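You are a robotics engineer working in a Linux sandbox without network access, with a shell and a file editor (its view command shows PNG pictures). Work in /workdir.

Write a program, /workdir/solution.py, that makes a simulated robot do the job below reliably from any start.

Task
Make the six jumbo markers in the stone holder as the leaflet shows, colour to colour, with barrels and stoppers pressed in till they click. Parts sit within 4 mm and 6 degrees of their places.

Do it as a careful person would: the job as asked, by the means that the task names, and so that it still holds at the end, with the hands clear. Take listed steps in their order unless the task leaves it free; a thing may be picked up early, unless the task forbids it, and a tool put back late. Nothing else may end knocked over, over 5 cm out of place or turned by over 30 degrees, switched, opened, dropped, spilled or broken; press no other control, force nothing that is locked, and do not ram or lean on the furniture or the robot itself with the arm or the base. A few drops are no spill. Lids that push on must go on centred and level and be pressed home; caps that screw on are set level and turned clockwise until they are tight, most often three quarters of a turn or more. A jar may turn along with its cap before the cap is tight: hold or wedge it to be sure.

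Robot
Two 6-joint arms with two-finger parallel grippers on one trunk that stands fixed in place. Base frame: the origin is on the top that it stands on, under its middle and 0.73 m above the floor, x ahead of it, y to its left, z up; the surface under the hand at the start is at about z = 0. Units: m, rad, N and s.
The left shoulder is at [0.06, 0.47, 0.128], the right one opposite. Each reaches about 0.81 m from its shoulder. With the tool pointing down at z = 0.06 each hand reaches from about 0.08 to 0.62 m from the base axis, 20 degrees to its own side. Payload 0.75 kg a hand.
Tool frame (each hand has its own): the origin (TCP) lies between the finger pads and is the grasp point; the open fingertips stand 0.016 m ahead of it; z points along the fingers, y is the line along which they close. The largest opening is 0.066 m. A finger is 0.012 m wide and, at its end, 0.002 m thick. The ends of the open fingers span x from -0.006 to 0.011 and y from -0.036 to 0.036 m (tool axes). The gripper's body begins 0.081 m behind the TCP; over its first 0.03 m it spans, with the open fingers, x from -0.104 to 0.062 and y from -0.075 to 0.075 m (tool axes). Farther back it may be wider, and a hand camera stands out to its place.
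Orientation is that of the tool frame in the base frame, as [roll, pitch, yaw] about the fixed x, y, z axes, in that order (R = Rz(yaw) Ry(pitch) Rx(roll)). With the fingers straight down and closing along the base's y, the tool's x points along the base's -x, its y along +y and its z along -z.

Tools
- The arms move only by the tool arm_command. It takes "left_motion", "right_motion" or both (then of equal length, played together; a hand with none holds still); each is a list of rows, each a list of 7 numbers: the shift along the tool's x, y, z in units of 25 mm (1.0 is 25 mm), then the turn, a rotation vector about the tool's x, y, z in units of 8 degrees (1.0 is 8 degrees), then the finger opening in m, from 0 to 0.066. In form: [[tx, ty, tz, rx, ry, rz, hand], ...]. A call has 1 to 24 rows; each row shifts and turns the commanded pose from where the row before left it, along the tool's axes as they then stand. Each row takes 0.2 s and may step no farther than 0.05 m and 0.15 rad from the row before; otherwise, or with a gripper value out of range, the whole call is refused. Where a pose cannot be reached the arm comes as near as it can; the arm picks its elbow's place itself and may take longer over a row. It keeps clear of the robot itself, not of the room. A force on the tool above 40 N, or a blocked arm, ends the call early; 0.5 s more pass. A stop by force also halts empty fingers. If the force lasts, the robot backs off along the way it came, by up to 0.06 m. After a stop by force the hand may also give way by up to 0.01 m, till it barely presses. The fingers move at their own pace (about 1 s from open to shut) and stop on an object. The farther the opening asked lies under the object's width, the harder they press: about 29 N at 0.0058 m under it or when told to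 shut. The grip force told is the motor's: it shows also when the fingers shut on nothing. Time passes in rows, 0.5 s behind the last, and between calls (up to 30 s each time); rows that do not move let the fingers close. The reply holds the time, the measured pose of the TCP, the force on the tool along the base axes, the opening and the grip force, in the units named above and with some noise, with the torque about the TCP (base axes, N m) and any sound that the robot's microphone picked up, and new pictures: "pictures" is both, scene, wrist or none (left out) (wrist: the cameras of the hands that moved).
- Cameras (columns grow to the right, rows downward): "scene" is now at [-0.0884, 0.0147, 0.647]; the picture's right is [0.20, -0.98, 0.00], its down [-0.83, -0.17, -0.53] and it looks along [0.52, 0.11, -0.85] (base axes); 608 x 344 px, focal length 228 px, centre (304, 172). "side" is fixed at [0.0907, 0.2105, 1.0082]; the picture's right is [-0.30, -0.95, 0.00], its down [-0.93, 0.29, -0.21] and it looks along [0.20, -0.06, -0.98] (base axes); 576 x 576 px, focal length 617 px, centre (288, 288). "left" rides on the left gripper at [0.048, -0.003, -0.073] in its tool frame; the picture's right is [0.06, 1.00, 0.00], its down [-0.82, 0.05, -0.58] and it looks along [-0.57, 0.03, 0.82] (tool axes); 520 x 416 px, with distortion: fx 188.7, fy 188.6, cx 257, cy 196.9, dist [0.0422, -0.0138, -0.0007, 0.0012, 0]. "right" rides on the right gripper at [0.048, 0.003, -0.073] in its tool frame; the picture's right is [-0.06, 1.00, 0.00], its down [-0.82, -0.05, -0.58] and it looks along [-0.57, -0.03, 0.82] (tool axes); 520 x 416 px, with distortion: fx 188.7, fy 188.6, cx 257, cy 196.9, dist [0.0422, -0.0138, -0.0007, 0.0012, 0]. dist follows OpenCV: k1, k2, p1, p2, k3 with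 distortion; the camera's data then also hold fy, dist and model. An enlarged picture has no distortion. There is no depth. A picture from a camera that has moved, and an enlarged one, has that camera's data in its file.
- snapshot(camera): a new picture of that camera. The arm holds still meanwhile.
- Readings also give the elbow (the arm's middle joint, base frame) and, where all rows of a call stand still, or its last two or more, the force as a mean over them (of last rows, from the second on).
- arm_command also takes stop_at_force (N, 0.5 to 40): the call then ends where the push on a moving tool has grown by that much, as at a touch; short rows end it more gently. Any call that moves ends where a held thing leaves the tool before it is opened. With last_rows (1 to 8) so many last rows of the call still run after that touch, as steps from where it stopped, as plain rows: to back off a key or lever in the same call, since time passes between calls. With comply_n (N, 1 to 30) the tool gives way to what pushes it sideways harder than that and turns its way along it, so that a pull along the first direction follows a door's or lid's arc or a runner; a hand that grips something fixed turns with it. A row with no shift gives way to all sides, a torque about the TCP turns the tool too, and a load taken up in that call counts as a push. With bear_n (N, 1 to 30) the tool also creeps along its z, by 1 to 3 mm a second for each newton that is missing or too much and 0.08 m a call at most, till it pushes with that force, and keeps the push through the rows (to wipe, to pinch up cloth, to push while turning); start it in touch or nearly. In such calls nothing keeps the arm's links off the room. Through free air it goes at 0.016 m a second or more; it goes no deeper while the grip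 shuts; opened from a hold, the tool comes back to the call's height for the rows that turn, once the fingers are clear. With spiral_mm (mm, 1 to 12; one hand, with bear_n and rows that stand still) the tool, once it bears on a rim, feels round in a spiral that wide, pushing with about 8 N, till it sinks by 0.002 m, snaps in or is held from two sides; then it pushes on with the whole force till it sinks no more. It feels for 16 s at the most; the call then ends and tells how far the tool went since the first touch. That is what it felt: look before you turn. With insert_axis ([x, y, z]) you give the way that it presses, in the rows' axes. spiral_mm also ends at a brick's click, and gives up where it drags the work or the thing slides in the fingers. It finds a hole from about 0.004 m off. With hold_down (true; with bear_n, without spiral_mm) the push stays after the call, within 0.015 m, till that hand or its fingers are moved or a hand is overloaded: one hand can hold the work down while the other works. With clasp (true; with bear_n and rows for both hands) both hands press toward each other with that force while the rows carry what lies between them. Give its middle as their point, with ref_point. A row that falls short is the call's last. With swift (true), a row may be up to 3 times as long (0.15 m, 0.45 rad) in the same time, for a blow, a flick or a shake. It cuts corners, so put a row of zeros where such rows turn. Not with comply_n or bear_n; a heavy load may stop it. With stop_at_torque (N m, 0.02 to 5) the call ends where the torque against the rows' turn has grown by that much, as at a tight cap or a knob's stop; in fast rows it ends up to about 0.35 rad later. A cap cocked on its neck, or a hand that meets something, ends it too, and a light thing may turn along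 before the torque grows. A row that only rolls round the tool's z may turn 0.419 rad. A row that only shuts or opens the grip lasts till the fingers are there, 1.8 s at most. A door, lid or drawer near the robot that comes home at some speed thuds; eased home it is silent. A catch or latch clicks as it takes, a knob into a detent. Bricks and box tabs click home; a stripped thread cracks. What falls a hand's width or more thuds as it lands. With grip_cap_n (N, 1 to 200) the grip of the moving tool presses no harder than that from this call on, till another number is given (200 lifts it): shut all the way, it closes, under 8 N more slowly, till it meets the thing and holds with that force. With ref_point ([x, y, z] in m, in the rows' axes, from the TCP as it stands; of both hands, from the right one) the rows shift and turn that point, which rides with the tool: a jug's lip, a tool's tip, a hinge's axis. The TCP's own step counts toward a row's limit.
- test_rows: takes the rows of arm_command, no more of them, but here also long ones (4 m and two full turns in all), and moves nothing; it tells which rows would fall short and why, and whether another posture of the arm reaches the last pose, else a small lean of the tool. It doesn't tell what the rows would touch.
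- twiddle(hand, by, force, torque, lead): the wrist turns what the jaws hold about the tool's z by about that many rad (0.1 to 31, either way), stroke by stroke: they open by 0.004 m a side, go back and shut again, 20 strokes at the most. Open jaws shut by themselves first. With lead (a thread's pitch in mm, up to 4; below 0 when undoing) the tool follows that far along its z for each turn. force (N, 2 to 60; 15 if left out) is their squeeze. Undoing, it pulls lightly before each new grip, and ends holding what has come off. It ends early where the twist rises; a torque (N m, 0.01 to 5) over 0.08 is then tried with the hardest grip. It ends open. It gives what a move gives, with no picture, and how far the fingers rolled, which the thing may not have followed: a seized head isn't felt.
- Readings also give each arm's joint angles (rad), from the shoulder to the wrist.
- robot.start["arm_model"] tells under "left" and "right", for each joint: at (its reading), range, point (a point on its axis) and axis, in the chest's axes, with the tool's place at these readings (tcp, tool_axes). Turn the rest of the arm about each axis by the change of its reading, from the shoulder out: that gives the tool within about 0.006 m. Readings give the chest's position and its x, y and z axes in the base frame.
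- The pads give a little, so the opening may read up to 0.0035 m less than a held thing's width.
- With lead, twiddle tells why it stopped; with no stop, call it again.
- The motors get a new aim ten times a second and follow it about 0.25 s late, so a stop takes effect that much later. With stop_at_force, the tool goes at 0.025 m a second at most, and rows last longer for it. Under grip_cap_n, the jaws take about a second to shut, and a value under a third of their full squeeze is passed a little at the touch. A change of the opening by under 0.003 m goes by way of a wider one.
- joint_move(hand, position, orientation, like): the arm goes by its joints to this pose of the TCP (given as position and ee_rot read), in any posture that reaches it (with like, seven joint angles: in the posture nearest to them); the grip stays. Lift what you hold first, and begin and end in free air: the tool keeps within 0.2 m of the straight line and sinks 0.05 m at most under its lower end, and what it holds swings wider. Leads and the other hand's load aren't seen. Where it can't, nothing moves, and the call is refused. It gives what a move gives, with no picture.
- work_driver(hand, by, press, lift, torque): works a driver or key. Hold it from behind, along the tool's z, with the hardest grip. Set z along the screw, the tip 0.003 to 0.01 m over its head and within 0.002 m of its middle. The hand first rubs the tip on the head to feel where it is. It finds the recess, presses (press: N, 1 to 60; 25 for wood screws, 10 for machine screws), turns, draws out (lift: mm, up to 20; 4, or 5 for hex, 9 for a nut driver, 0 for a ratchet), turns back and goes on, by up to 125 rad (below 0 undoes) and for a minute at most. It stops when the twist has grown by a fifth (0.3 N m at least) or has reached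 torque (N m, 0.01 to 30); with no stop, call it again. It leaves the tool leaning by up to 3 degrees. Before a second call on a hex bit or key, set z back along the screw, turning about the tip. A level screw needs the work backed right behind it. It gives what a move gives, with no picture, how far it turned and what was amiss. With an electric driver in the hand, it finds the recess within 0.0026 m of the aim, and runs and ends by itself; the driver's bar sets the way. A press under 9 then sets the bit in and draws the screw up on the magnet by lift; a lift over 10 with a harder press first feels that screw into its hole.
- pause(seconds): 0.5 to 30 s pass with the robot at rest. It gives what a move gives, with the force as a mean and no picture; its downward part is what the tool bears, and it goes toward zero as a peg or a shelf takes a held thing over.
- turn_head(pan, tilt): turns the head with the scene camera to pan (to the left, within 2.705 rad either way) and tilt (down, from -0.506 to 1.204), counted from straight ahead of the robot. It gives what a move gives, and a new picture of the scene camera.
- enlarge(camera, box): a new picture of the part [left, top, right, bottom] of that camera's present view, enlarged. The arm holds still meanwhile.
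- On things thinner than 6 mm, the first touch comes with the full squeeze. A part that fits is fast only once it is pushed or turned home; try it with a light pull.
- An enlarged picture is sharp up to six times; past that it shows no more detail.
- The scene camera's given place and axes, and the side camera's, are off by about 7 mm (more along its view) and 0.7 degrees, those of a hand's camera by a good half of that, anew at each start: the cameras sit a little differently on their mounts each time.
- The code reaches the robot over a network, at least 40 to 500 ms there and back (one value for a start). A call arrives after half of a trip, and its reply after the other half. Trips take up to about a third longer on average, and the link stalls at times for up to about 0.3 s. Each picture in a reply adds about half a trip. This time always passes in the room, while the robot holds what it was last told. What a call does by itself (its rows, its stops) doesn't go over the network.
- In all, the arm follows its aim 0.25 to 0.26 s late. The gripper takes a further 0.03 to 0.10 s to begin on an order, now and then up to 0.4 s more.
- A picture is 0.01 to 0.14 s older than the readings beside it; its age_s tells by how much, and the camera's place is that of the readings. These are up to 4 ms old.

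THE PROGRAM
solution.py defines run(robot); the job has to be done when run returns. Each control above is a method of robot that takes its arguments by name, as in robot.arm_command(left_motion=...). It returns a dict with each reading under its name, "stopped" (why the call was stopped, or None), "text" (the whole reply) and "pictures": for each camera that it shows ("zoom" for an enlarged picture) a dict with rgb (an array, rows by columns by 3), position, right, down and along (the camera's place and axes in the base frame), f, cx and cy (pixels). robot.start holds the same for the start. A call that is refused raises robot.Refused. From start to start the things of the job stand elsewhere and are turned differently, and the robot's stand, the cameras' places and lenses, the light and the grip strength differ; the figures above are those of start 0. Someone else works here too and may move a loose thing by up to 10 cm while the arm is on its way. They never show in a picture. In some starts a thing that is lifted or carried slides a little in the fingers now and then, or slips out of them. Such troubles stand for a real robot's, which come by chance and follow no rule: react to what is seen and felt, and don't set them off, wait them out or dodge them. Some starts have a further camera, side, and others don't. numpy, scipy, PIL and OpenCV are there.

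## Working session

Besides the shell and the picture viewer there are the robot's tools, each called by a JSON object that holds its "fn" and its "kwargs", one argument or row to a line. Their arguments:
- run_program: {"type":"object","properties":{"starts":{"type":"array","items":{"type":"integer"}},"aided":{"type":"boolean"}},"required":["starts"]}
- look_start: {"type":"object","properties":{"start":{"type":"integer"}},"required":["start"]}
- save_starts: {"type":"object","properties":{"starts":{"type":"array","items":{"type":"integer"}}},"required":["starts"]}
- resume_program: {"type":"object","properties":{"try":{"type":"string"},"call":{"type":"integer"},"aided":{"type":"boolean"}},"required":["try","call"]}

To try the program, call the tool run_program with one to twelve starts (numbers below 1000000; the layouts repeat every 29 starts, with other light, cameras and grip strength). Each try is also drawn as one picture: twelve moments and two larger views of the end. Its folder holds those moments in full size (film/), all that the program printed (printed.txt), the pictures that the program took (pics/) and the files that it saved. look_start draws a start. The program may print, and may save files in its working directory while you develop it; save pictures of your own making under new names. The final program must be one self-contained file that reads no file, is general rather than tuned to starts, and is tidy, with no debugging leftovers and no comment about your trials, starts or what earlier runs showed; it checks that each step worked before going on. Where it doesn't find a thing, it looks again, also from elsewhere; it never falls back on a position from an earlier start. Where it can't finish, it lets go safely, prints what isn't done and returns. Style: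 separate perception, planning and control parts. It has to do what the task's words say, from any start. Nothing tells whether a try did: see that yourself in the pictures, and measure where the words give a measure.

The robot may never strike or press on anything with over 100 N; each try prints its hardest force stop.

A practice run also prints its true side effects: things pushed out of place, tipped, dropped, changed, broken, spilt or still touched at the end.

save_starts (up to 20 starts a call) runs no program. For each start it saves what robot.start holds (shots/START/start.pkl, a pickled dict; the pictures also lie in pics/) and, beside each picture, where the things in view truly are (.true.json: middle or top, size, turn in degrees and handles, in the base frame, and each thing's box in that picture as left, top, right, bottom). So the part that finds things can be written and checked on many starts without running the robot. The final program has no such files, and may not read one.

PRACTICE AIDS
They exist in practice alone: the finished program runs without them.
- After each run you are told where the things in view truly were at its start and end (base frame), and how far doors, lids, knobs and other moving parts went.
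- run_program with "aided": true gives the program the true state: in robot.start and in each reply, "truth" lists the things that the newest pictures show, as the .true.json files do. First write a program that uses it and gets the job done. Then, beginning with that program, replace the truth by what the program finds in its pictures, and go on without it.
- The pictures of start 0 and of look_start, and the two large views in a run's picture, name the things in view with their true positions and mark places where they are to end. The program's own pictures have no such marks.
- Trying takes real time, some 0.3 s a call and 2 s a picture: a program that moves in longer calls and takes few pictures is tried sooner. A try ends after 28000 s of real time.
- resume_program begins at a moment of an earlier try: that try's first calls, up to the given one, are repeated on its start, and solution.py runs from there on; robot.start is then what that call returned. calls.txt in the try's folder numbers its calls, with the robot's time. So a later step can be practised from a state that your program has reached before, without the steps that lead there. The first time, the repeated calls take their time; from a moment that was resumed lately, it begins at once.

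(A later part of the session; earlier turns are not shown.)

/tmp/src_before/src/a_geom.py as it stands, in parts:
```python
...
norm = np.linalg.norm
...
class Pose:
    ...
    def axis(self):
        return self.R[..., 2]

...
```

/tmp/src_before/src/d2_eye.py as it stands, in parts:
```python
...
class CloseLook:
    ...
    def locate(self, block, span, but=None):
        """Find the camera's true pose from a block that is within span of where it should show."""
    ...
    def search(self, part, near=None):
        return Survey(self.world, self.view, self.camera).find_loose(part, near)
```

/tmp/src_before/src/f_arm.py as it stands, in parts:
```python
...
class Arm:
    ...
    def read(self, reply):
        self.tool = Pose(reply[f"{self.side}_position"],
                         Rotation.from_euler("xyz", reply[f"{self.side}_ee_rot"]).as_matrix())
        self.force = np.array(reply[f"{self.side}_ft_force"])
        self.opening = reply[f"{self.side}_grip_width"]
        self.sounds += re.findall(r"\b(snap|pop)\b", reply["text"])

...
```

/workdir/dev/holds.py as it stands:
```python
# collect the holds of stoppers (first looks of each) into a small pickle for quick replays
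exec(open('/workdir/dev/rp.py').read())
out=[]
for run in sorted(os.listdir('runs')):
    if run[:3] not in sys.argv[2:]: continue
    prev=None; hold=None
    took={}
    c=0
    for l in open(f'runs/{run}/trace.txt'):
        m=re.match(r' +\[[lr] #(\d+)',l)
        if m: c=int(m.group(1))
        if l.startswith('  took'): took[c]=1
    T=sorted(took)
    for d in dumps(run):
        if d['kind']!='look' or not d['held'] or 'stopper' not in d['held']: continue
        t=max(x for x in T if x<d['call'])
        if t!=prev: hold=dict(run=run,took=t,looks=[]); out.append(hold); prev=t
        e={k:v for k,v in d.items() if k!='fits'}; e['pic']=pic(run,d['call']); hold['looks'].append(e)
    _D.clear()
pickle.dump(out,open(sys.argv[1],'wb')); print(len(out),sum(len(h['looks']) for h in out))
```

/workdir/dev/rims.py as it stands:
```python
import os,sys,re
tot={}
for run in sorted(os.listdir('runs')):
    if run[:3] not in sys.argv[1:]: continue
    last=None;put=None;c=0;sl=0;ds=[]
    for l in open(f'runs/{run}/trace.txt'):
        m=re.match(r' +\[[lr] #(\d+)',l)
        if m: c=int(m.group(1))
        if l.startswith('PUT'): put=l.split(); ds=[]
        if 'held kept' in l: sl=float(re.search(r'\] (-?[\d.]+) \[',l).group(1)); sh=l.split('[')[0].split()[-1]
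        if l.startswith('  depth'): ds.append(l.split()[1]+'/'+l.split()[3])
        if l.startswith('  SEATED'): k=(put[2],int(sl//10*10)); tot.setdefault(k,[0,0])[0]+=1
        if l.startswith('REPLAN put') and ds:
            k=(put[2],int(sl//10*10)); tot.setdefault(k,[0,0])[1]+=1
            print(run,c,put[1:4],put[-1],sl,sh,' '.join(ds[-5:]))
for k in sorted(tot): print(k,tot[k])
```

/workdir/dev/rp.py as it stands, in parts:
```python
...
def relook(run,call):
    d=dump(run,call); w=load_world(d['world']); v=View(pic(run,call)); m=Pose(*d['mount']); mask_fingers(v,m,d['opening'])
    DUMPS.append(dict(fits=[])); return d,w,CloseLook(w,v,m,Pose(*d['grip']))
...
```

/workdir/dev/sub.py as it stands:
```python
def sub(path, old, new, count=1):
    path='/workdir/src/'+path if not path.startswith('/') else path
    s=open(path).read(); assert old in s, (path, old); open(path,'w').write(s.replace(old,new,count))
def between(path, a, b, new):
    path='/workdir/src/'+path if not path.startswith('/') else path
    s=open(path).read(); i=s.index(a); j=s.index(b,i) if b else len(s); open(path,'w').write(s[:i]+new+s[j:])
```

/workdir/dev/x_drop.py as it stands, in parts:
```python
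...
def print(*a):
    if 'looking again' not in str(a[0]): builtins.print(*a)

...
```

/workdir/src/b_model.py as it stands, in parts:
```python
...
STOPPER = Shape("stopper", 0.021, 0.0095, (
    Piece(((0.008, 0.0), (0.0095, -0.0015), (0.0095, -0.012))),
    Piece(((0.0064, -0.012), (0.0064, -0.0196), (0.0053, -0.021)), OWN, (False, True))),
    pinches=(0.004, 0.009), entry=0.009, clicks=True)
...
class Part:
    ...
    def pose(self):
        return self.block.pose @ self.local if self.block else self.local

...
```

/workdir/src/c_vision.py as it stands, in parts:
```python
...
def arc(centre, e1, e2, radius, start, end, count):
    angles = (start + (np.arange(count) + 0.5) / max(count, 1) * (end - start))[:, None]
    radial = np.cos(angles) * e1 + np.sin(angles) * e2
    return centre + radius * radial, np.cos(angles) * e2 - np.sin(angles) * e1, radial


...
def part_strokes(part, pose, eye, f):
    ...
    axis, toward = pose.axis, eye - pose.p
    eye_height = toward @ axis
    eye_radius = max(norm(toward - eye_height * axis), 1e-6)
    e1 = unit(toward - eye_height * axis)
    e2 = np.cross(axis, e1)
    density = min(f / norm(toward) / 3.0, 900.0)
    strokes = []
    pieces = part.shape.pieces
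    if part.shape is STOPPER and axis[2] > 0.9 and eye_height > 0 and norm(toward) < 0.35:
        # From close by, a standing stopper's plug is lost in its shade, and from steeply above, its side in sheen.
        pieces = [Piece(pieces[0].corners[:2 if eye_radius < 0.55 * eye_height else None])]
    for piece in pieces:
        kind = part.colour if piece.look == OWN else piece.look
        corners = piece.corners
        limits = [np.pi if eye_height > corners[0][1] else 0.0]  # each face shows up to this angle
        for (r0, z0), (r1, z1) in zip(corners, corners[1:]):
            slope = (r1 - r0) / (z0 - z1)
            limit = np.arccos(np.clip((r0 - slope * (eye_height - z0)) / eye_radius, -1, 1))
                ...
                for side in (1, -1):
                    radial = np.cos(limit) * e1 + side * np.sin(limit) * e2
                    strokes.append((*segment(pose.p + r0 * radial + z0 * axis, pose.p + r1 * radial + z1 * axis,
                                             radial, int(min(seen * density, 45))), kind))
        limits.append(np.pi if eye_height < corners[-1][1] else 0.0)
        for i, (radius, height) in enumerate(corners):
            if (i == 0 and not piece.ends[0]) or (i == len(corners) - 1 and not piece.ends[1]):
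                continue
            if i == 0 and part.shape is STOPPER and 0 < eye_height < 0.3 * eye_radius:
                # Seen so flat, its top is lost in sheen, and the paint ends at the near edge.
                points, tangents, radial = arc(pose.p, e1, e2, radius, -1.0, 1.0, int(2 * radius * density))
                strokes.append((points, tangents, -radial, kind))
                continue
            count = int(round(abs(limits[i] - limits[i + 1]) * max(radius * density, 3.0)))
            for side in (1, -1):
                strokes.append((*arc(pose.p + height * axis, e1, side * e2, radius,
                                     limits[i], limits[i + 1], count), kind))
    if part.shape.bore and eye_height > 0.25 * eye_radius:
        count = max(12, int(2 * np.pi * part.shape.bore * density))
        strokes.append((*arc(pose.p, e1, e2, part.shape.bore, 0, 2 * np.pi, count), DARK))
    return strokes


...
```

```bash
cd /workdir; export OMP_NUM_THREADS=1 OPENBLAS_NUM_THREADS=1; diff -r /tmp/src_before/src old/src_028 && echo same_as_028; cp old/src_028/c_vision.py src/c_vision.py; python3 - <<'E'
exec(open('dev/sub.py').read())
sub('c_vision.py','''            count = int(round(abs(limits[i] - limits[i + 1]) * max(radius * density, 3.0)))
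''','''            if i == 0 and part.shape is STOPPER and 0 < eye_height < 0.3 * eye_radius:
                # Seen so flat, its top is lost in sheen, and the paint ends at the near edge.
                points, tangents, radial = arc(pose.p, e1, e2, radius, -1.0, 1.0, int(2 * radius * density))
                strokes.append((points, tangents, -radial, kind))
                continue
            count = int(round(abs(limits[i] - limits[i + 1]) * max(radius * density, 3.0)))
''')
E
diff -r old/src_028 src; python3 dev/heldbench.py -200 200 | awk '{bad=0; for(i=6;i<=NF;i+=4) if($i+0<0.78) bad=1; if(bad||/mean/) print}'
```

```text
same_as_028
diff -r old/src_028/b_model.py src/b_model.py
190a191,193
>     def within_block(self, point):
>         return any(block.covers(point) and point[2] < block.size[2] for block in self.blocks())
> 
diff -r old/src_028/c_vision.py src/c_vision.py
139a140,144
>             if i == 0 and part.shape is STOPPER and 0 < eye_height < 0.3 * eye_radius:
>                 # Seen so flat, its top is lost in sheen, and the paint ends at the near edge.
>                 points, tangents, radial = arc(pose.p, e1, e2, radius, -1.0, 1.0, int(2 * radius * density))
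>                 strokes.append((points, tangents, -radial, kind))
>                 continue
diff -r old/src_028/d1_survey.py src/d1_survey.py
202c202
<         return merit * (fit.count() >= 12), fitted
---
>         return merit * (fit.count() >= 12 and not self.world.within_block(fitted(part.shape.tip / 2))), fitted
diff -r old/src_028/e_plan.py src/e_plan.py
6a7
> WRIST_HEIGHT = 0.52         # over the shoulder, short of where the arm stands straight up
70c71
<         slope, heading = np.arcsin(np.clip(height / span, -1, 1)), np.arctan2(y, x)
---
>         slope, heading = np.arcsin(np.clip(np.minimum(height, WRIST_HEIGHT) / span, -1, 1)), np.arctan2(y, x)
79c80,81
<         short = (span != wanted) | (pitch != allowed) | (abs(roll) > 2.0) | (abs(spin) > WRIST_ROLL) | (abs(heading) > 2.0)
---
>         short = ((span != wanted) | (height > WRIST_HEIGHT) | (pitch != allowed)
>                  | (abs(roll) > 2.0) | (abs(spin) > WRIST_ROLL) | (abs(heading) > 2.0))
342c344
<         """A pose not far back along the fingers that has plenty of room all round."""
---
>         """A pose not far back along the fingers, and not beyond a narrows, that has plenty of room all round."""
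345a348
>         room[np.minimum.accumulate(room) < room[0] - 0.005] = -1.0
diff -r old/src_028/g_hand.py src/g_hand.py
7a8
> FEELERS = (0.0, -0.0016, 0.0016)  # a picture tells distance least well, so a hole is felt for along the line of sight
147a149,150
>         if norm((goal()(PINCH) - arm.grip(PINCH)) * LEVEL) > 0.009:
>             raise Replan
183,197c186,202
<         self.go(goal(HOVER))
<         sight()
<         if not seat.depth:
<             arm.lower(goal(0.012), PINCH, 0.004)
<             arm.touch_down(0.03, 0.002, 2.5)
<             return self.settle_in(seat)
<         if self.doubt > SEEN:
<             raise Replan
<         arm.lower(goal(NEAR), self.in_hand(part.shape.tip), 0.002)
<         sight(settled=True)
<         arm.lower(goal(0.0015), self.in_hand(part.shape.tip), 0.0008 if part.shape is STOPPER else 0.0015)
<         start = goal(0.0) @ self.in_hand
<         if self.click_in(start, seat) if part.shape.clicks and seat.host else self.insert(start, seat):
<             self.settle_in(seat)
<         else:
---
>         for feeler in FEELERS:
>             self.go(goal(HOVER))
>             sight()
>             if not seat.depth:
>                 arm.lower(goal(0.012), PINCH, 0.004)
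>                 arm.touch_down(0.03, 0.002, 2.5)
>                 return self.settle_in(seat)
>             if self.doubt > SEEN:
>                 raise Replan
>             aside = feeler * unit(np.cross(grip.R[:, 1], UP))
>             arm.lower(goal(NEAR).shifted(aside), self.in_hand(part.shape.tip), 0.002)
>             sight(settled=True)
>             arm.lower(goal(0.0015).shifted(aside), self.in_hand(part.shape.tip), 0.0008 if part.shape is STOPPER else 0.0015)
>             start = goal(0.0).shifted(aside) @ self.in_hand
>             if self.click_in(start, seat) if part.shape.clicks and seat.host else self.insert(start, seat):
>                 return self.settle_in(seat)
>             note("REPLAN put feeler", feeler)  # DEV
0282039 644 or r 42 0.77 -0.5 42 | 0.84 -0.2 42
0282040 784 bl l 18 0.76 +4.1 11 | 0.79 +0.9 22
0282044 832 bl l 49 0.77 -1.9 47 | 0.77 -2.3 46 | 0.75 -2.4 46 | 0.80 -1.7 48 | 0.79 -0.3 47 | 0.77 -0.4 48 | 0.81 -0.4 48 | 0.81 -0.4 47
0282044 1274 pu l 26 0.76 +0.5 26 | 0.96 -0.3 28
0282045 749 re l 24 0.83 -0.5 28 | 0.69 -2.8 26
0282046 681 or r 33 0.84 +0.5 35 | 0.75 +1.1 35
0282054 864 bl l 55 0.75 -1.4 54 | 0.82 -1.8 54
0282061 651 or r 35 0.64 +1.3 36 | 0.79 +2.2 35
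84 mean [-0.19 -0.41  1.91  0.9 ] std [0.59 1.78 1.6  0.06] maxabs [3.29 5.99 4.76 0.98] minshare 0.69
```

```bash
cd /workdir; export OMP_NUM_THREADS=1 OPENBLAS_NUM_THREADS=1; python3 - <<'E'
exec(open('dev/sub.py').read())
sub('e_plan.py','room[np.minimum.accumulate(room) < room[0] - 0.005] = -1.0','room[np.minimum.accumulate(room) < min(room[0], 0.0) - 0.005] = -1.0')
sub('e_plan.py','A pose not far back along the fingers, and not beyond a narrows, that has plenty of room all round.','A pose not far back along the fingers, with no obstacle between, that has plenty of room all round.')
sub('c_vision.py','''    if part.shape is STOPPER and axis[2] > 0.9 and eye_height > 0 and norm(toward) < 0.35:
''','''    close_stopper = part.shape is STOPPER and norm(toward) < 0.35
    if close_stopper and axis[2] > 0.9 and eye_height > 0:
''')
sub('c_vision.py','if i == 0 and part.shape is STOPPER and 0 < eye_height','if i == 0 and close_stopper and 0 < eye_height')
E
python3 - <<'E'
exec(open('/workdir/dev/rp.py').read())
d,w,L=relook('028_start2037',772); L.locate(w.named[d['block']],d['span']); p=w.named['yellow stopper']; r=L.search(p,p.pose.p); print(p.pose.p,r and r.p,LINES[-1])
E
dev/build.sh dev; cp -r src old/src_029; python3 -c "
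for n in range(3000,3030): print(n,n%29,end='; ')
print(2044%29,2039%29,2046%29)"
```

```text
[ 0.33 -0.2   0.02] None   found yellow stopper 0.6 [0.6, 0.48, 0.48, 0.46, 0.44, 0.43, 0.38, 0.36]
2222 solution.py
3000 13; 3001 14; 3002 15; 3003 16; 3004 17; 3005 18; 3006 19; 3007 20; 3008 21; 3009 22; 3010 23; 3011 24; 3012 25; 3013 26; 3014 27; 3015 28; 3016 0; 3017 1; 3018 2; 3019 3; 3020 4; 3021 5; 3022 6; 3023 7; 3024 8; 3025 9; 3026 10; 3027 11; 3028 12; 3029 13; 14 9 16
```

{"fn": "run_program", "kwargs": {
  "starts": [2044,2046,3000,3002,3004,3005,3006,3007,3008,3009,3010,3011]
}}

```text
start 2044: the program ran to its end; ended at 1134 s after 1012 calls; force stops 0; side effects: none; picture: runs/029_start2044/film.png
truly, at the start (base frame, m): stone marker holder middle [0.168, 0.178, 0.02], turned 144.0 degrees; red ink core middle [0.316, -0.162, 0.047], turned -89.0 degrees; orange ink core middle [0.364, -0.161, 0.047], turned -89.0 degrees; yellow ink core middle [0.314, -0.066, 0.047], turned -89.0 degrees; green ink core middle [0.363, -0.113, 0.047], turned -89.0 degrees; blue ink core middle [0.315, -0.114, 0.047], turned -89.0 degrees; purple ink core middle [0.362, -0.065, 0.047], turned -89.0 degrees; red marker barrel middle [0.348, 0.384, 0.071], turned -107.0 degrees; red end stopper middle [0.44, -0.109, 0.011], turned -57.0 degrees; orange marker barrel middle [0.316, 0.444, 0.071], turned -107.0 degrees; orange end stopper middle [0.354, -0.246, 0.01], turned -1.0 degrees; yellow marker barrel middle [0.334, 0.338, 0.071], turned -107.0 degrees; yellow end stopper middle [0.429, 0.1, 0.011], turned 43.0 degrees; green marker barrel middle [0.288, 0.352, 0.071], turned -107.0 degrees; green end stopper middle [0.194, 0.021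, 0.011], turned -26.0 degrees; blue marker barrel middle [0.362, 0.43, 0.071], turned -107.0 degrees
truly, at the end (base frame, m): stone marker holder middle [0.168, 0.178, 0.02], turned 144.0 degrees; red ink core middle [0.253, 0.117, 0.087], turned -52.0 degrees; orange ink core middle [0.219, 0.141, 0.087], turned -101.0 degrees; yellow ink core middle [0.186, 0.166, 0.087], turned -118.0 degrees; green ink core middle [0.151, 0.19, 0.087], turned -85.0 degrees; blue ink core middle [0.117, 0.214, 0.087], turned -93.0 degrees; purple ink core middle [0.082, 0.239, 0.087], turned -126.0 degrees; red marker barrel middle [0.253, 0.116, 0.076], turned -146.0 degrees; red end stopper middle [0.254, 0.116, 0.142], turned -103.0 degrees; orange marker barrel middle [0.22, 0.141, 0.075], turned -144.0 degrees; orange end stopper middle [0.22, 0.141, 0.142], turned -90.0 degrees; yellow marker barrel middle [0.185, 0.165, 0.075], turned -155.0 degrees; yellow end stopper middle [0.185, 0.165, 0.142], turned 54.0 degrees; green marker barrel middle [0.151, 0.19, 0.075], turned -169.0 degrees; green end stopper middle [0.151, 0.189, 0.142], turned -8.0 degrees; blue marker barrel middle [0.116, 0.214, 0.075], turned -180.0 degrees
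the right arm stopped: stopped in row 1 (right hand): the arm was blocked; the commanded pose is now the measured one; looking again
All six markers are made.

start 2046: the program ran to its end; ended at 880 s after 860 calls; force stops 0; side effects: none; picture: runs/029_start2046/film.png
truly, at the start (base frame, m): stone marker holder middle [0.219, 0.117, 0.02], turned -12.0 degrees; red ink core middle [0.347, -0.153, 0.047], turned -90.0 degrees; orange ink core middle [0.395, -0.153, 0.047], turned -90.0 degrees; yellow ink core middle [0.347, -0.057, 0.047], turned -90.0 degrees; green ink core middle [0.395, -0.105, 0.047], turned -90.0 degrees; blue ink core middle [0.347, -0.105, 0.047], turned -90.0 degrees; purple ink core middle [0.395, -0.057, 0.047], turned -90.0 degrees; red marker barrel middle [0.333, 0.434, 0.071], turned -63.0 degrees; red end stopper middle [0.48, -0.104, 0.011], turned -137.0 degrees; orange marker barrel middle [0.269, 0.455, 0.071], turned -63.0 degrees; orange end stopper middle [0.266, -0.206, 0.011], turned 37.0 degrees; yellow marker barrel middle [0.354, 0.391, 0.071], turned -63.0 degrees; yellow end stopper middle [0.157, 0.016, 0.011], turned 163.0 degrees; green marker barrel middle [0.311, 0.369, 0.071], turned -63.0 degrees; green end stopper middle [0.305, -0.007, 0.011], turned 149.0 degrees; blue marker barrel middle [0.311, 0.477, 0.071], turned -63.0 degrees
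truly, at the end (base frame, m): stone marker holder middle [0.219, 0.117, 0.02], turned -12.0 degrees; red ink core middle [0.117, 0.139, 0.087], turned -77.0 degrees; orange ink core middle [0.157, 0.129, 0.087], turned -14.0 degrees; yellow ink core middle [0.199, 0.122, 0.087], turned -100.0 degrees; green ink core middle [0.239, 0.113, 0.087], turned -84.0 degrees; blue ink core middle [0.282, 0.103, 0.087], turned -87.0 degrees; purple ink core middle [0.322, 0.095, 0.087], turned -80.0 degrees; red marker barrel middle [0.116, 0.139, 0.075], turned -175.0 degrees; red end stopper middle [0.116, 0.14, 0.142], turned -177.0 degrees; orange marker barrel middle [0.157, 0.13, 0.075], turned 155.0 degrees; orange end stopper middle [0.157, 0.13, 0.142], turned 19.0 degrees; yellow marker barrel middle [0.198, 0.121, 0.075], turned 138.0 degrees; yellow end stopper middle [0.198, 0.121, 0.142], turned -168.0 degrees; green marker barrel middle [0.24, 0.113, 0.075], turned -169.0 degrees; green end stopper middle [0.24, 0.112, 0.142], turned -171.0 degrees; blue marker barrel middle [0.281, 0.104, 0.075], turned 152.0 degrees
All six markers are made.

start 3000: the program ran to its end; ended at 813 s after 841 calls; force stops 0; side effects: none; picture: runs/029_start3000/film.png
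truly, at the start (base frame, m): stone marker holder middle [0.195, 0.065, 0.02], turned 104.0 degrees; red ink core middle [0.288, -0.283, 0.047], turned -102.0 degrees; orange ink core middle [0.335, -0.292, 0.047], turned -102.0 degrees; yellow ink core middle [0.307, -0.189, 0.047], turned -102.0 degrees; green ink core middle [0.345, -0.245, 0.047], turned -102.0 degrees; blue ink core middle [0.298, -0.236, 0.047], turned -102.0 degrees; purple ink core middle [0.354, -0.198, 0.047], turned -102.0 degrees; red marker barrel middle [0.231, 0.32, 0.071], turned -116.0 degrees; red end stopper middle [0.367, 0.019, 0.011], turned 26.0 degrees; orange marker barrel middle [0.209, 0.384, 0.071], turned -116.0 degrees; orange end stopper middle [0.18, -0.301, 0.011], turned 138.0 degrees; yellow marker barrel middle [0.211, 0.277, 0.071], turned -116.0 degrees; yellow end stopper middle [0.464, -0.265, 0.011], turned -85.0 degrees; green marker barrel middle [0.167, 0.297, 0.071], turned -116.0 degrees; green end stopper middle [0.369, -0.025, 0.011], turned -56.0 degrees; blue marker barrel middle [0.252, 0.363, 0.071], turned -116.0 degrees
truly, at the end (base frame, m): stone marker holder middle [0.195, 0.065, 0.02], turned 104.0 degrees; red ink core middle [0.219, -0.037, 0.087], turned -40.0 degrees; orange ink core middle [0.21, 0.004, 0.087], turned -87.0 degrees; yellow ink core middle [0.199, 0.044, 0.087], turned -120.0 degrees; green ink core middle [0.189, 0.084, 0.087], turned -89.0 degrees; blue ink core middle [0.18, 0.125, 0.087], turned -111.0 degrees; purple ink core middle [0.171, 0.168, 0.087], turned -106.0 degrees; red marker barrel middle [0.22, -0.037, 0.075], turned -165.0 degrees; red end stopper middle [0.22, -0.037, 0.142], turned 41.0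 degrees; orange marker barrel middle [0.21, 0.004, 0.075], turned -128.0 degrees; orange end stopper middle [0.21, 0.004, 0.142], turned 149.0 degrees; yellow marker barrel middle [0.2, 0.045, 0.075], turned -144.0 degrees; yellow end stopper middle [0.2, 0.045, 0.142], turned -60.0 degrees; green marker barrel middle [0.19, 0.085, 0.075], turned -168.0 degrees; green end stopper middle [0.19, 0.084, 0.142], turned -66.0 degrees; blue marker barrel middle [0.18, 0.126, 0.075], turned -155.0 degrees
All six markers are made.

start 3002: the program ran to its end; ended at 1099 s after 976 calls; force stops 0; side effects: none; picture: runs/029_start3002/film.png
truly, at the start (base frame, m): stone marker holder middle [0.204, 0.175, 0.02], turned -49.0 degrees; red ink core middle [0.347, -0.153, 0.047], turned -90.0 degrees; orange ink core middle [0.395, -0.153, 0.047], turned -90.0 degrees; yellow ink core middle [0.347, -0.057, 0.047], turned -90.0 degrees; green ink core middle [0.395, -0.105, 0.047], turned -90.0 degrees; blue ink core middle [0.347, -0.105, 0.047], turned -90.0 degrees; purple ink core middle [0.395, -0.057, 0.047], turned -90.0 degrees; red marker barrel middle [0.381, 0.43, 0.071], turned -64.0 degrees; red end stopper middle [0.424, 0.06, 0.011], turned 32.0 degrees; orange marker barrel middle [0.317, 0.452, 0.071], turned -64.0 degrees; orange end stopper middle [0.389, 0.242, 0.011], turned 166.0 degrees; yellow marker barrel middle [0.402, 0.387, 0.071], turned -64.0 degrees; yellow end stopper middle [0.156, -0.157, 0.011], turned -19.0 degrees; green marker barrel middle [0.359, 0.366, 0.071], turned -64.0 degrees; green end stopper middle [0.417, -0.199, 0.011], turned 52.0 degrees; blue marker barrel middle [0.36, 0.473, 0.071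], turned -64.0 degrees
truly, at the end (base frame, m): stone marker holder middle [0.204, 0.175, 0.02], turned -49.0 degrees; red ink core middle [0.136, 0.255, 0.087], turned -133.0 degrees; orange ink core middle [0.162, 0.222, 0.087], turned -105.0 degrees; yellow ink core middle [0.189, 0.191, 0.087], turned -85.0 degrees; green ink core middle [0.218, 0.16, 0.087], turned -130.0 degrees; blue ink core middle [0.245, 0.127, 0.087], turned -76.0 degrees; purple ink core middle [0.273, 0.095, 0.087], turned -116.0 degrees; red marker barrel middle [0.136, 0.255, 0.075], turned -150.0 degrees; red end stopper middle [0.136, 0.255, 0.142], turned 12.0 degrees; orange marker barrel middle [0.163, 0.223, 0.075], turned -87.0 degrees; orange end stopper middle [0.163, 0.222, 0.142], turned 140.0 degrees; yellow marker barrel middle [0.19, 0.191, 0.075], turned 99.0 degrees; yellow end stopper middle [0.19, 0.191, 0.142], turned 5.0 degrees; green marker barrel middle [0.218, 0.159, 0.075], turned -89.0 degrees; green end stopper middle [0.218, 0.159, 0.142], turned 19.0 degrees; blue marker barrel middle [0.245, 0.127, 0.075], turned -97.0 degrees
All six markers are made.

start 3004: the program ran to its end; ended at 1174 s after 926 calls; force stops 0; side effects: none; picture: runs/029_start3004/film.png
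truly, at the start (base frame, m): stone marker holder middle [0.256, 0.208, 0.02], turned -28.0 degrees; red ink core middle [0.312, -0.146, 0.047], turned -89.0 degrees; orange ink core middle [0.36, -0.145, 0.047], turned -89.0 degrees; yellow ink core middle [0.311, -0.05, 0.047], turned -89.0 degrees; green ink core middle [0.36, -0.098, 0.047], turned -89.0 degrees; blue ink core middle [0.312, -0.098, 0.047], turned -89.0 degrees; purple ink core middle [0.359, -0.05, 0.047], turned -89.0 degrees; red marker barrel middle [0.31, 0.403, 0.071], turned -102.0 degrees; red end stopper middle [0.31, -0.183, 0.011], turned 43.0 degrees; orange marker barrel middle [0.273, 0.46, 0.071], turned -102.0 degrees; orange end stopper middle [0.154, 0.071, 0.011], turned 85.0 degrees; yellow marker barrel middle [0.3, 0.356, 0.071], turned -102.0 degrees; yellow end stopper middle [0.424, 0.129, 0.011], turned 122.0 degrees; green marker barrel middle [0.253, 0.366, 0.071], turned -102.0 degrees; green end stopper middle [0.485, -0.106, 0.011], turned 136.0 degrees; blue marker barrel middle [0.32, 0.45, 0.071], turned -102.0 degrees
truly, at the end (base frame, m): stone marker holder middle [0.256, 0.208, 0.02], turned -28.0 degrees; red ink core middle [0.164, 0.257, 0.087], turned -68.0 degrees; orange ink core middle [0.2, 0.238, 0.087], turned -66.0 degrees; yellow ink core middle [0.238, 0.216, 0.087], turned -92.0 degrees; green ink core middle [0.274, 0.197, 0.087], turned -67.0 degrees; blue ink core middle [0.311, 0.177, 0.087], turned -77.0 degrees; purple ink core middle [0.349, 0.158, 0.087], turned -78.0 degrees; red marker barrel middle [0.164, 0.257, 0.075], turned 179.0 degrees; red end stopper middle [0.164, 0.256, 0.142], turned 25.0 degrees; orange marker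 barrel middle [0.2, 0.237, 0.075], turned -125.0 degrees; orange end stopper middle [0.2, 0.237, 0.142], turned 100.0 degrees; yellow marker barrel middle [0.238, 0.217, 0.075], turned -102.0 degrees; yellow end stopper middle [0.238, 0.217, 0.142], turned 4.0 degrees; green marker barrel middle [0.275, 0.198, 0.075], turned 76.0 degrees; green end stopper middle [0.275, 0.198, 0.142], turned 113.0 degrees; blue marker barrel middle [0.312, 0.178, 0.075], turned 88.0 degrees
All six markers are made.

start 3005: the program ran to its end; ended at 816 s after 861 calls; force stops 0; side effects: none; picture: runs/029_start3005/film.png
truly, at the start (base frame, m): stone marker holder middle [0.286, 0.067, 0.02], turned -64.0 degrees; red ink core middle [0.342, -0.252, 0.047], turned -92.0 degrees; orange ink core middle [0.39, -0.254, 0.047], turned -92.0 degrees; yellow ink core middle [0.346, -0.156, 0.047], turned -92.0 degrees; green ink core middle [0.392, -0.206, 0.047], turned -92.0 degrees; blue ink core middle [0.344, -0.204, 0.047], turned -92.0 degrees; purple ink core middle [0.394, -0.158, 0.047], turned -92.0 degrees; red marker barrel middle [0.259, 0.335, 0.071], turned -62.0 degrees; red end stopper middle [0.464, -0.203, 0.011], turned 105.0 degrees; orange marker barrel middle [0.194, 0.355, 0.071], turned -62.0 degrees; orange end stopper middle [0.185, -0.209, 0.011], turned -51.0 degrees; yellow marker barrel middle [0.281, 0.293, 0.071], turned -62.0 degrees; yellow end stopper middle [0.18, -0.145, 0.011], turned 40.0 degrees; green marker barrel middle [0.239, 0.27, 0.071], turned -62.0 degrees; green end stopper middle [0.235, -0.108, 0.011], turned 48.0 degrees; blue marker barrel middle [0.236, 0.377, 0.071], turned -62.0 degrees
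truly, at the end (base frame, m): stone marker holder middle [0.286, 0.067, 0.02], turned -64.0 degrees; red ink core middle [0.241, 0.162, 0.087], turned -95.0 degrees; orange ink core middle [0.257, 0.124, 0.087], turned -98.0 degrees; yellow ink core middle [0.277, 0.084, 0.087], turned -29.0 degrees; green ink core middle [0.296, 0.047, 0.087], turned -100.0 degrees; blue ink core middle [0.313, 0.009, 0.087], turned -88.0 degrees; purple ink core middle [0.332, -0.028, 0.087], turned -79.0 degrees; red marker barrel middle [0.24, 0.161, 0.075], turned -61.0 degrees; red end stopper middle [0.24, 0.162, 0.142], turned 81.0 degrees; orange marker barrel middle [0.258, 0.123, 0.075], turned -8.0 degrees; orange end stopper middle [0.258, 0.123, 0.142], turned 13.0 degrees; yellow marker barrel middle [0.277, 0.085, 0.075], turned -42.0 degrees; yellow end stopper middle [0.277, 0.085, 0.142], turned 56.0 degrees; green marker barrel middle [0.295, 0.048, 0.075], turned -42.0 degrees; green end stopper middle [0.296, 0.047, 0.142], turned 69.0 degrees; blue marker barrel middle [0.314, 0.01, 0.075], turned -66.0 degrees
All six markers are made.

start 3006: the program ran to its end; ended at 1064 s after 904 calls; force stops 0; side effects: none; picture: runs/029_start3006/film.png
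truly, at the start (base frame, m): stone marker holder middle [0.36, 0.127, 0.02], turned 86.0 degrees; red ink core middle [0.343, -0.164, 0.047], turned -86.0 degrees; orange ink core middle [0.391, -0.161, 0.047], turned -86.0 degrees; yellow ink core middle [0.337, -0.068, 0.047], turned -86.0 degrees; green ink core middle [0.388, -0.113, 0.047], turned -86.0 degrees; blue ink core middle [0.34, -0.116, 0.047], turned -86.0 degrees; purple ink core middle [0.385, -0.065, 0.047], turned -86.0 degrees; red marker barrel middle [0.331, 0.42, 0.071], turned -104.0 degrees; red end stopper middle [0.445, -0.192, 0.011], turned -69.0 degrees; orange marker barrel middle [0.297, 0.478, 0.071], turned -104.0 degrees; orange end stopper middle [0.16, 0.104, 0.011], turned -110.0 degrees; yellow marker barrel middle [0.32, 0.373, 0.071], turned -104.0 degrees; yellow end stopper middle [0.282, 0.032, 0.011], turned 41.0 degrees; green marker barrel middle [0.273, 0.385, 0.071], turned -104.0 degrees; green end stopper middle [0.168, -0.2, 0.011], turned 119.0 degrees; blue marker barrel middle [0.343, 0.466, 0.071], turned -104.0 degrees
truly, at the end (base frame, m): stone marker holder middle [0.36, 0.127, 0.02], turned 86.0 degrees; red ink core middle [0.353, 0.022, 0.087], turned -99.0 degrees; orange ink core middle [0.356, 0.064, 0.087], turned -90.0 degrees; yellow ink core middle [0.358, 0.107, 0.087], turned -60.0 degrees; green ink core middle [0.362, 0.147, 0.087], turned -64.0 degrees; blue ink core middle [0.366, 0.189, 0.087], turned -55.0 degrees; purple ink core middle [0.369, 0.231, 0.087], turned -72.0 degrees; red marker barrel middle [0.353, 0.023, 0.075], turned -155.0 degrees; red end stopper middle [0.353, 0.023, 0.142], turned -116.0 degrees; orange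 marker barrel middle [0.356, 0.064, 0.075], turned -142.0 degrees; orange end stopper middle [0.356, 0.064, 0.142], turned -129.0 degrees; yellow marker barrel middle [0.359, 0.106, 0.075], turned -131.0 degrees; yellow end stopper middle [0.359, 0.106, 0.142], turned 1.0 degrees; green marker barrel middle [0.362, 0.148, 0.075], turned -145.0 degrees; green end stopper middle [0.362, 0.147, 0.142], turned 151.0 degrees; blue marker barrel middle [0.365, 0.19, 0.075], turned -160.0 degrees
All six markers are made.

start 3007: the program ran to its end; ended at 1009 s after 938 calls; force stops 0; side effects: none; picture: runs/029_start3007/film.png
truly, at the start (base frame, m): stone marker holder middle [0.285, 0.075, 0.02], turned -92.0 degrees; red ink core middle [0.325, -0.287, 0.047], turned -92.0 degrees; orange ink core middle [0.373, -0.288, 0.047], turned -92.0 degrees; yellow ink core middle [0.328, -0.191, 0.047], turned -92.0 degrees; green ink core middle [0.375, -0.24, 0.047], turned -92.0 degrees; blue ink core middle [0.327, -0.239, 0.047], turned -92.0 degrees; purple ink core middle [0.376, -0.193, 0.047], turned -92.0 degrees; red marker barrel middle [0.25, 0.323, 0.071], turned -99.0 degrees; red end stopper middle [0.272, -0.327, 0.011], turned -41.0 degrees; orange marker barrel middle [0.211, 0.378, 0.071], turned -99.0 degrees; orange end stopper middle [0.185, -0.113, 0.011], turned 80.0 degrees; yellow marker barrel middle [0.243, 0.276, 0.071], turned -99.0 degrees; yellow end stopper middle [0.447, -0.254, 0.011], turned -139.0 degrees; green marker barrel middle [0.195, 0.284, 0.071], turned -99.0 degrees; green end stopper middle [0.36, 0.013, 0.011], turned 62.0 degrees; blue marker barrel middle [0.258, 0.37, 0.071], turned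 -99.0 degrees
truly, at the end (base frame, m): stone marker holder middle [0.285, 0.075, 0.02], turned -92.0 degrees; red ink core middle [0.288, 0.18, 0.087], turned -128.0 degrees; orange ink core middle [0.288, 0.137, 0.087], turned -99.0 degrees; yellow ink core middle [0.285, 0.095, 0.087], turned -27.0 degrees; green ink core middle [0.284, 0.054, 0.087], turned -104.0 degrees; blue ink core middle [0.282, 0.012, 0.087], turned -98.0 degrees; purple ink core middle [0.281, -0.03, 0.087], turned -87.0 degrees; red marker barrel middle [0.289, 0.18, 0.075], turned -139.0 degrees; red end stopper middle [0.29, 0.18, 0.142], turned 42.0 degrees; orange marker barrel middle [0.287, 0.138, 0.075], turned -24.0 degrees; orange end stopper middle [0.287, 0.138, 0.142], turned 89.0 degrees; yellow marker barrel middle [0.285, 0.096, 0.075], turned -37.0 degrees; yellow end stopper middle [0.285, 0.095, 0.142], turned -159.0 degrees; green marker barrel middle [0.284, 0.054, 0.075], turned -131.0 degrees; green end stopper middle [0.284, 0.053, 0.142], turned 110.0 degrees; blue marker barrel middle [0.282, 0.012, 0.075], turned -138.0 degrees
the red ink core does not show in its place; looking again
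the red stopper is not where it was; looking again
All six markers are made.

start 3008: the program ran to its end; ended at 1009 s after 862 calls; force stops 0; side effects: none; picture: runs/029_start3008/film.png
truly, at the start (base frame, m): stone marker holder middle [0.25, 0.089, 0.02], turned 41.0 degrees; red ink core middle [0.347, -0.253, 0.047], turned -90.0 degrees; orange ink core middle [0.395, -0.253, 0.047], turned -90.0 degrees; yellow ink core middle [0.347, -0.157, 0.047], turned -90.0 degrees; green ink core middle [0.395, -0.205, 0.047], turned -90.0 degrees; blue ink core middle [0.347, -0.205, 0.047], turned -90.0 degrees; purple ink core middle [0.395, -0.157, 0.047], turned -90.0 degrees; red marker barrel middle [0.223, 0.337, 0.071], turned -68.0 degrees; red end stopper middle [0.398, -0.058, 0.011], turned -26.0 degrees; orange marker barrel middle [0.16, 0.364, 0.071], turned -68.0 degrees; orange end stopper middle [0.459, -0.284, 0.011], turned -18.0 degrees; yellow marker barrel middle [0.241, 0.293, 0.071], turned -68.0 degrees; yellow end stopper middle [0.421, -0.099, 0.011], turned 33.0 degrees; green marker barrel middle [0.196, 0.275, 0.071], turned -68.0 degrees; green end stopper middle [0.317, -0.117, 0.011], turned -136.0 degrees; blue marker barrel middle [0.205, 0.382, 0.071], turned -68.0 degrees
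truly, at the end (base frame, m): stone marker holder middle [0.25, 0.089, 0.02], turned 41.0 degrees; red ink core middle [0.171, 0.02, 0.087], turned -75.0 degrees; orange ink core middle [0.203, 0.048, 0.087], turned -46.0 degrees; yellow ink core middle [0.235, 0.076, 0.087], turned -31.0 degrees; green ink core middle [0.267, 0.102, 0.087], turned -89.0 degrees; blue ink core middle [0.298, 0.131, 0.087], turned -101.0 degrees; purple ink core middle [0.33, 0.157, 0.087], turned -147.0 degrees; red marker barrel middle [0.171, 0.021, 0.075], turned -68.0 degrees; red end stopper middle [0.171, 0.021, 0.142], turned 16.0 degrees; orange marker barrel middle [0.202, 0.048, 0.076], turned -124.0 degrees; orange end stopper middle [0.202, 0.049, 0.142], turned 51.0 degrees; yellow marker barrel middle [0.234, 0.075, 0.075], turned -97.0 degrees; yellow end stopper middle [0.234, 0.076, 0.142], turned 18.0 degrees; green marker barrel middle [0.266, 0.102, 0.075], turned -113.0 degrees; green end stopper middle [0.266, 0.101, 0.142], turned -129.0 degrees; blue marker barrel middle [0.298, 0.131, 0.075], turned -114.0 degrees
the purple ink core does not show in its place; looking again
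All six markers are made.

start 3009: the program ran to its end; ended at 855 s after 868 calls; force stops 0; side effects: none; picture: runs/029_start3009/film.png
truly, at the start (base frame, m): stone marker holder middle [0.188, 0.072, 0.02], turned 113.0 degrees; red ink core middle [0.358, -0.239, 0.047], turned -91.0 degrees; orange ink core middle [0.406, -0.239, 0.047], turned -91.0 degrees; yellow ink core middle [0.359, -0.143, 0.047], turned -91.0 degrees; green ink core middle [0.406, -0.191, 0.047], turned -91.0 degrees; blue ink core middle [0.358, -0.191, 0.047], turned -91.0 degrees; purple ink core middle [0.407, -0.143, 0.047], turned -91.0 degrees; red marker barrel middle [0.245, 0.309, 0.071], turned -113.0 degrees; red end stopper middle [0.415, 0.021, 0.011], turned -80.0 degrees; orange marker barrel middle [0.22, 0.372, 0.071], turned -113.0 degrees; orange end stopper middle [0.475, -0.27, 0.011], turned -127.0 degrees; yellow marker barrel middle [0.227, 0.264, 0.071], turned -113.0 degrees; yellow end stopper middle [0.2, -0.125, 0.011], turned -153.0 degrees; green marker barrel middle [0.183, 0.283, 0.071], turned -113.0 degrees; green end stopper middle [0.34, -0.309, 0.011], turned -65.0 degrees; blue marker barrel middle [0.264, 0.353, 0.071], turned -113.0 degrees
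truly, at the end (base frame, m): stone marker holder middle [0.188, 0.072, 0.02], turned 114.0 degrees; red ink core middle [0.229, -0.024, 0.087], turned -96.0 degrees; orange ink core middle [0.212, 0.015, 0.087], turned -56.0 degrees; yellow ink core middle [0.196, 0.052, 0.087], turned -42.0 degrees; green ink core middle [0.179, 0.091, 0.087], turned -72.0 degrees; blue ink core middle [0.163, 0.131, 0.087], turned -77.0 degrees; purple ink core middle [0.144, 0.168, 0.087], turned -108.0 degrees; red marker barrel middle [0.23, -0.024, 0.075], turned 178.0 degrees; red end stopper middle [0.23, -0.025, 0.142], turned -101.0 degrees; orange marker barrel middle [0.213, 0.014, 0.075], turned -135.0 degrees; orange end stopper middle [0.212, 0.015, 0.142], turned -92.0 degrees; yellow marker barrel middle [0.196, 0.053, 0.075], turned -149.0 degrees; yellow end stopper middle [0.196, 0.053, 0.142], turned -68.0 degrees; green marker barrel middle [0.179, 0.091, 0.075], turned 180.0 degrees; green end stopper middle [0.179, 0.091, 0.142], turned -47.0 degrees; blue marker barrel middle [0.163, 0.13, 0.075], turned -151.0 degrees
All six markers are made.

start 3010: the program ran to its end; ended at 1076 s after 839 calls; force stops 0; side effects: none; picture: runs/029_start3010/film.png
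truly, at the start (base frame, m): stone marker holder middle [0.216, 0.083, 0.02], turned 5.0 degrees; red ink core middle [0.308, -0.269, 0.047], turned -111.0 degrees; orange ink core middle [0.353, -0.287, 0.047], turned -111.0 degrees; yellow ink core middle [0.343, -0.18, 0.047], turned -111.0 degrees; green ink core middle [0.37, -0.242, 0.047], turned -111.0 degrees; blue ink core middle [0.326, -0.225, 0.047], turned -111.0 degrees; purple ink core middle [0.388, -0.197, 0.047], turned -111.0 degrees; red marker barrel middle [0.22, 0.279, 0.071], turned -119.0 degrees; red end stopper middle [0.334, -0.046, 0.011], turned 89.0 degrees; orange marker barrel middle [0.201, 0.344, 0.071], turned -119.0 degrees; orange end stopper middle [0.165, -0.005, 0.011], turned -27.0 degrees; yellow marker barrel middle [0.197, 0.237, 0.071], turned -119.0 degrees; yellow end stopper middle [0.325, -0.001, 0.011], turned -90.0 degrees; green marker barrel middle [0.155, 0.26, 0.071], turned -119.0 degrees; green end stopper middle [0.155, -0.219, 0.011], turned -58.0 degrees; blue marker barrel middle [0.243, 0.321, 0.071], turned -119.0 degrees
truly, at the end (base frame, m): stone marker holder middle [0.216, 0.083, 0.02], turned 5.0 degrees; red ink core middle [0.111, 0.075, 0.087], turned -127.0 degrees; orange ink core middle [0.153, 0.079, 0.087], turned -45.0 degrees; yellow ink core middle [0.195, 0.083, 0.087], turned -56.0 degrees; green ink core middle [0.237, 0.085, 0.087], turned -124.0 degrees; blue ink core middle [0.279, 0.09, 0.087], turned -48.0 degrees; purple ink core middle [0.322, 0.093, 0.087], turned -48.0 degrees; red marker barrel middle [0.111, 0.074, 0.075], turned -178.0 degrees; red end stopper middle [0.111, 0.073, 0.142], turned 66.0 degrees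; orange marker barrel middle [0.153, 0.078, 0.075], turned 165.0 degrees; orange end stopper middle [0.154, 0.079, 0.142], turned -51.0 degrees; yellow marker barrel middle [0.195, 0.081, 0.075], turned 156.0 degrees; yellow end stopper middle [0.195, 0.082, 0.142], turned -38.0 degrees; green marker barrel middle [0.237, 0.085, 0.075], turned -152.0 degrees; green end stopper middle [0.237, 0.086, 0.142], turned 12.0 degrees; blue marker barrel middle [0.279, 0.089, 0.075], turned 159.0 degrees
All six markers are made.

start 3011: the program ran to its end; ended at 1114 s after 940 calls; force stops 0; side effects: none; picture: runs/029_start3011/film.png
truly, at the start (base frame, m): stone marker holder middle [0.195, 0.139, 0.02], turned 164.0 degrees; red ink core middle [0.347, -0.153, 0.047], turned -90.0 degrees; orange ink core middle [0.395, -0.153, 0.047], turned -90.0 degrees; yellow ink core middle [0.347, -0.057, 0.047], turned -90.0 degrees; green ink core middle [0.395, -0.105, 0.047], turned -90.0 degrees; blue ink core middle [0.347, -0.105, 0.047], turned -90.0 degrees; purple ink core middle [0.395, -0.057, 0.047], turned -90.0 degrees; red marker barrel middle [0.294, 0.387, 0.071], turned -81.0 degrees; red end stopper middle [0.462, -0.175, 0.011], turned 168.0 degrees; orange marker barrel middle [0.239, 0.427, 0.071], turned -79.0 degrees; orange end stopper middle [0.284, 0.059, 0.01], turned -11.0 degrees; yellow marker barrel middle [0.301, 0.34, 0.071], turned -81.0 degrees; yellow end stopper middle [0.329, 0.017, 0.011], turned -24.0 degrees; green marker barrel middle [0.253, 0.332, 0.071], turned -81.0 degrees; green end stopper middle [0.286, -0.211, 0.011], turned 92.0 degrees; blue marker barrel middle [0.286, 0.435, 0.071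], turned -81.0 degrees
truly, at the end (base frame, m): stone marker holder middle [0.195, 0.139, 0.02], turned 164.0 degrees; red ink core middle [0.296, 0.11, 0.087], turned -35.0 degrees; orange ink core middle [0.256, 0.121, 0.087], turned -30.0 degrees; yellow ink core middle [0.215, 0.133, 0.087], turned -80.0 degrees; green ink core middle [0.174, 0.145, 0.087], turned -117.0 degrees; blue ink core middle [0.135, 0.157, 0.087], turned -108.0 degrees; purple ink core middle [0.094, 0.168, 0.087], turned -99.0 degrees; red marker barrel middle [0.296, 0.11, 0.075], turned -152.0 degrees; red end stopper middle [0.296, 0.11, 0.142], turned -126.0 degrees; orange marker barrel middle [0.255, 0.121, 0.075], turned -123.0 degrees; orange end stopper middle [0.256, 0.122, 0.142], turned -84.0 degrees; yellow marker barrel middle [0.215, 0.133, 0.075], turned -140.0 degrees; yellow end stopper middle [0.215, 0.133, 0.142], turned -53.0 degrees; green marker barrel middle [0.175, 0.145, 0.075], turned -74.0 degrees; green end stopper middle [0.175, 0.145, 0.142], turned 31.0 degrees; blue marker barrel middle [0.135, 0.156, 0.075], turned -129.0 degrees
All six markers are made.
```

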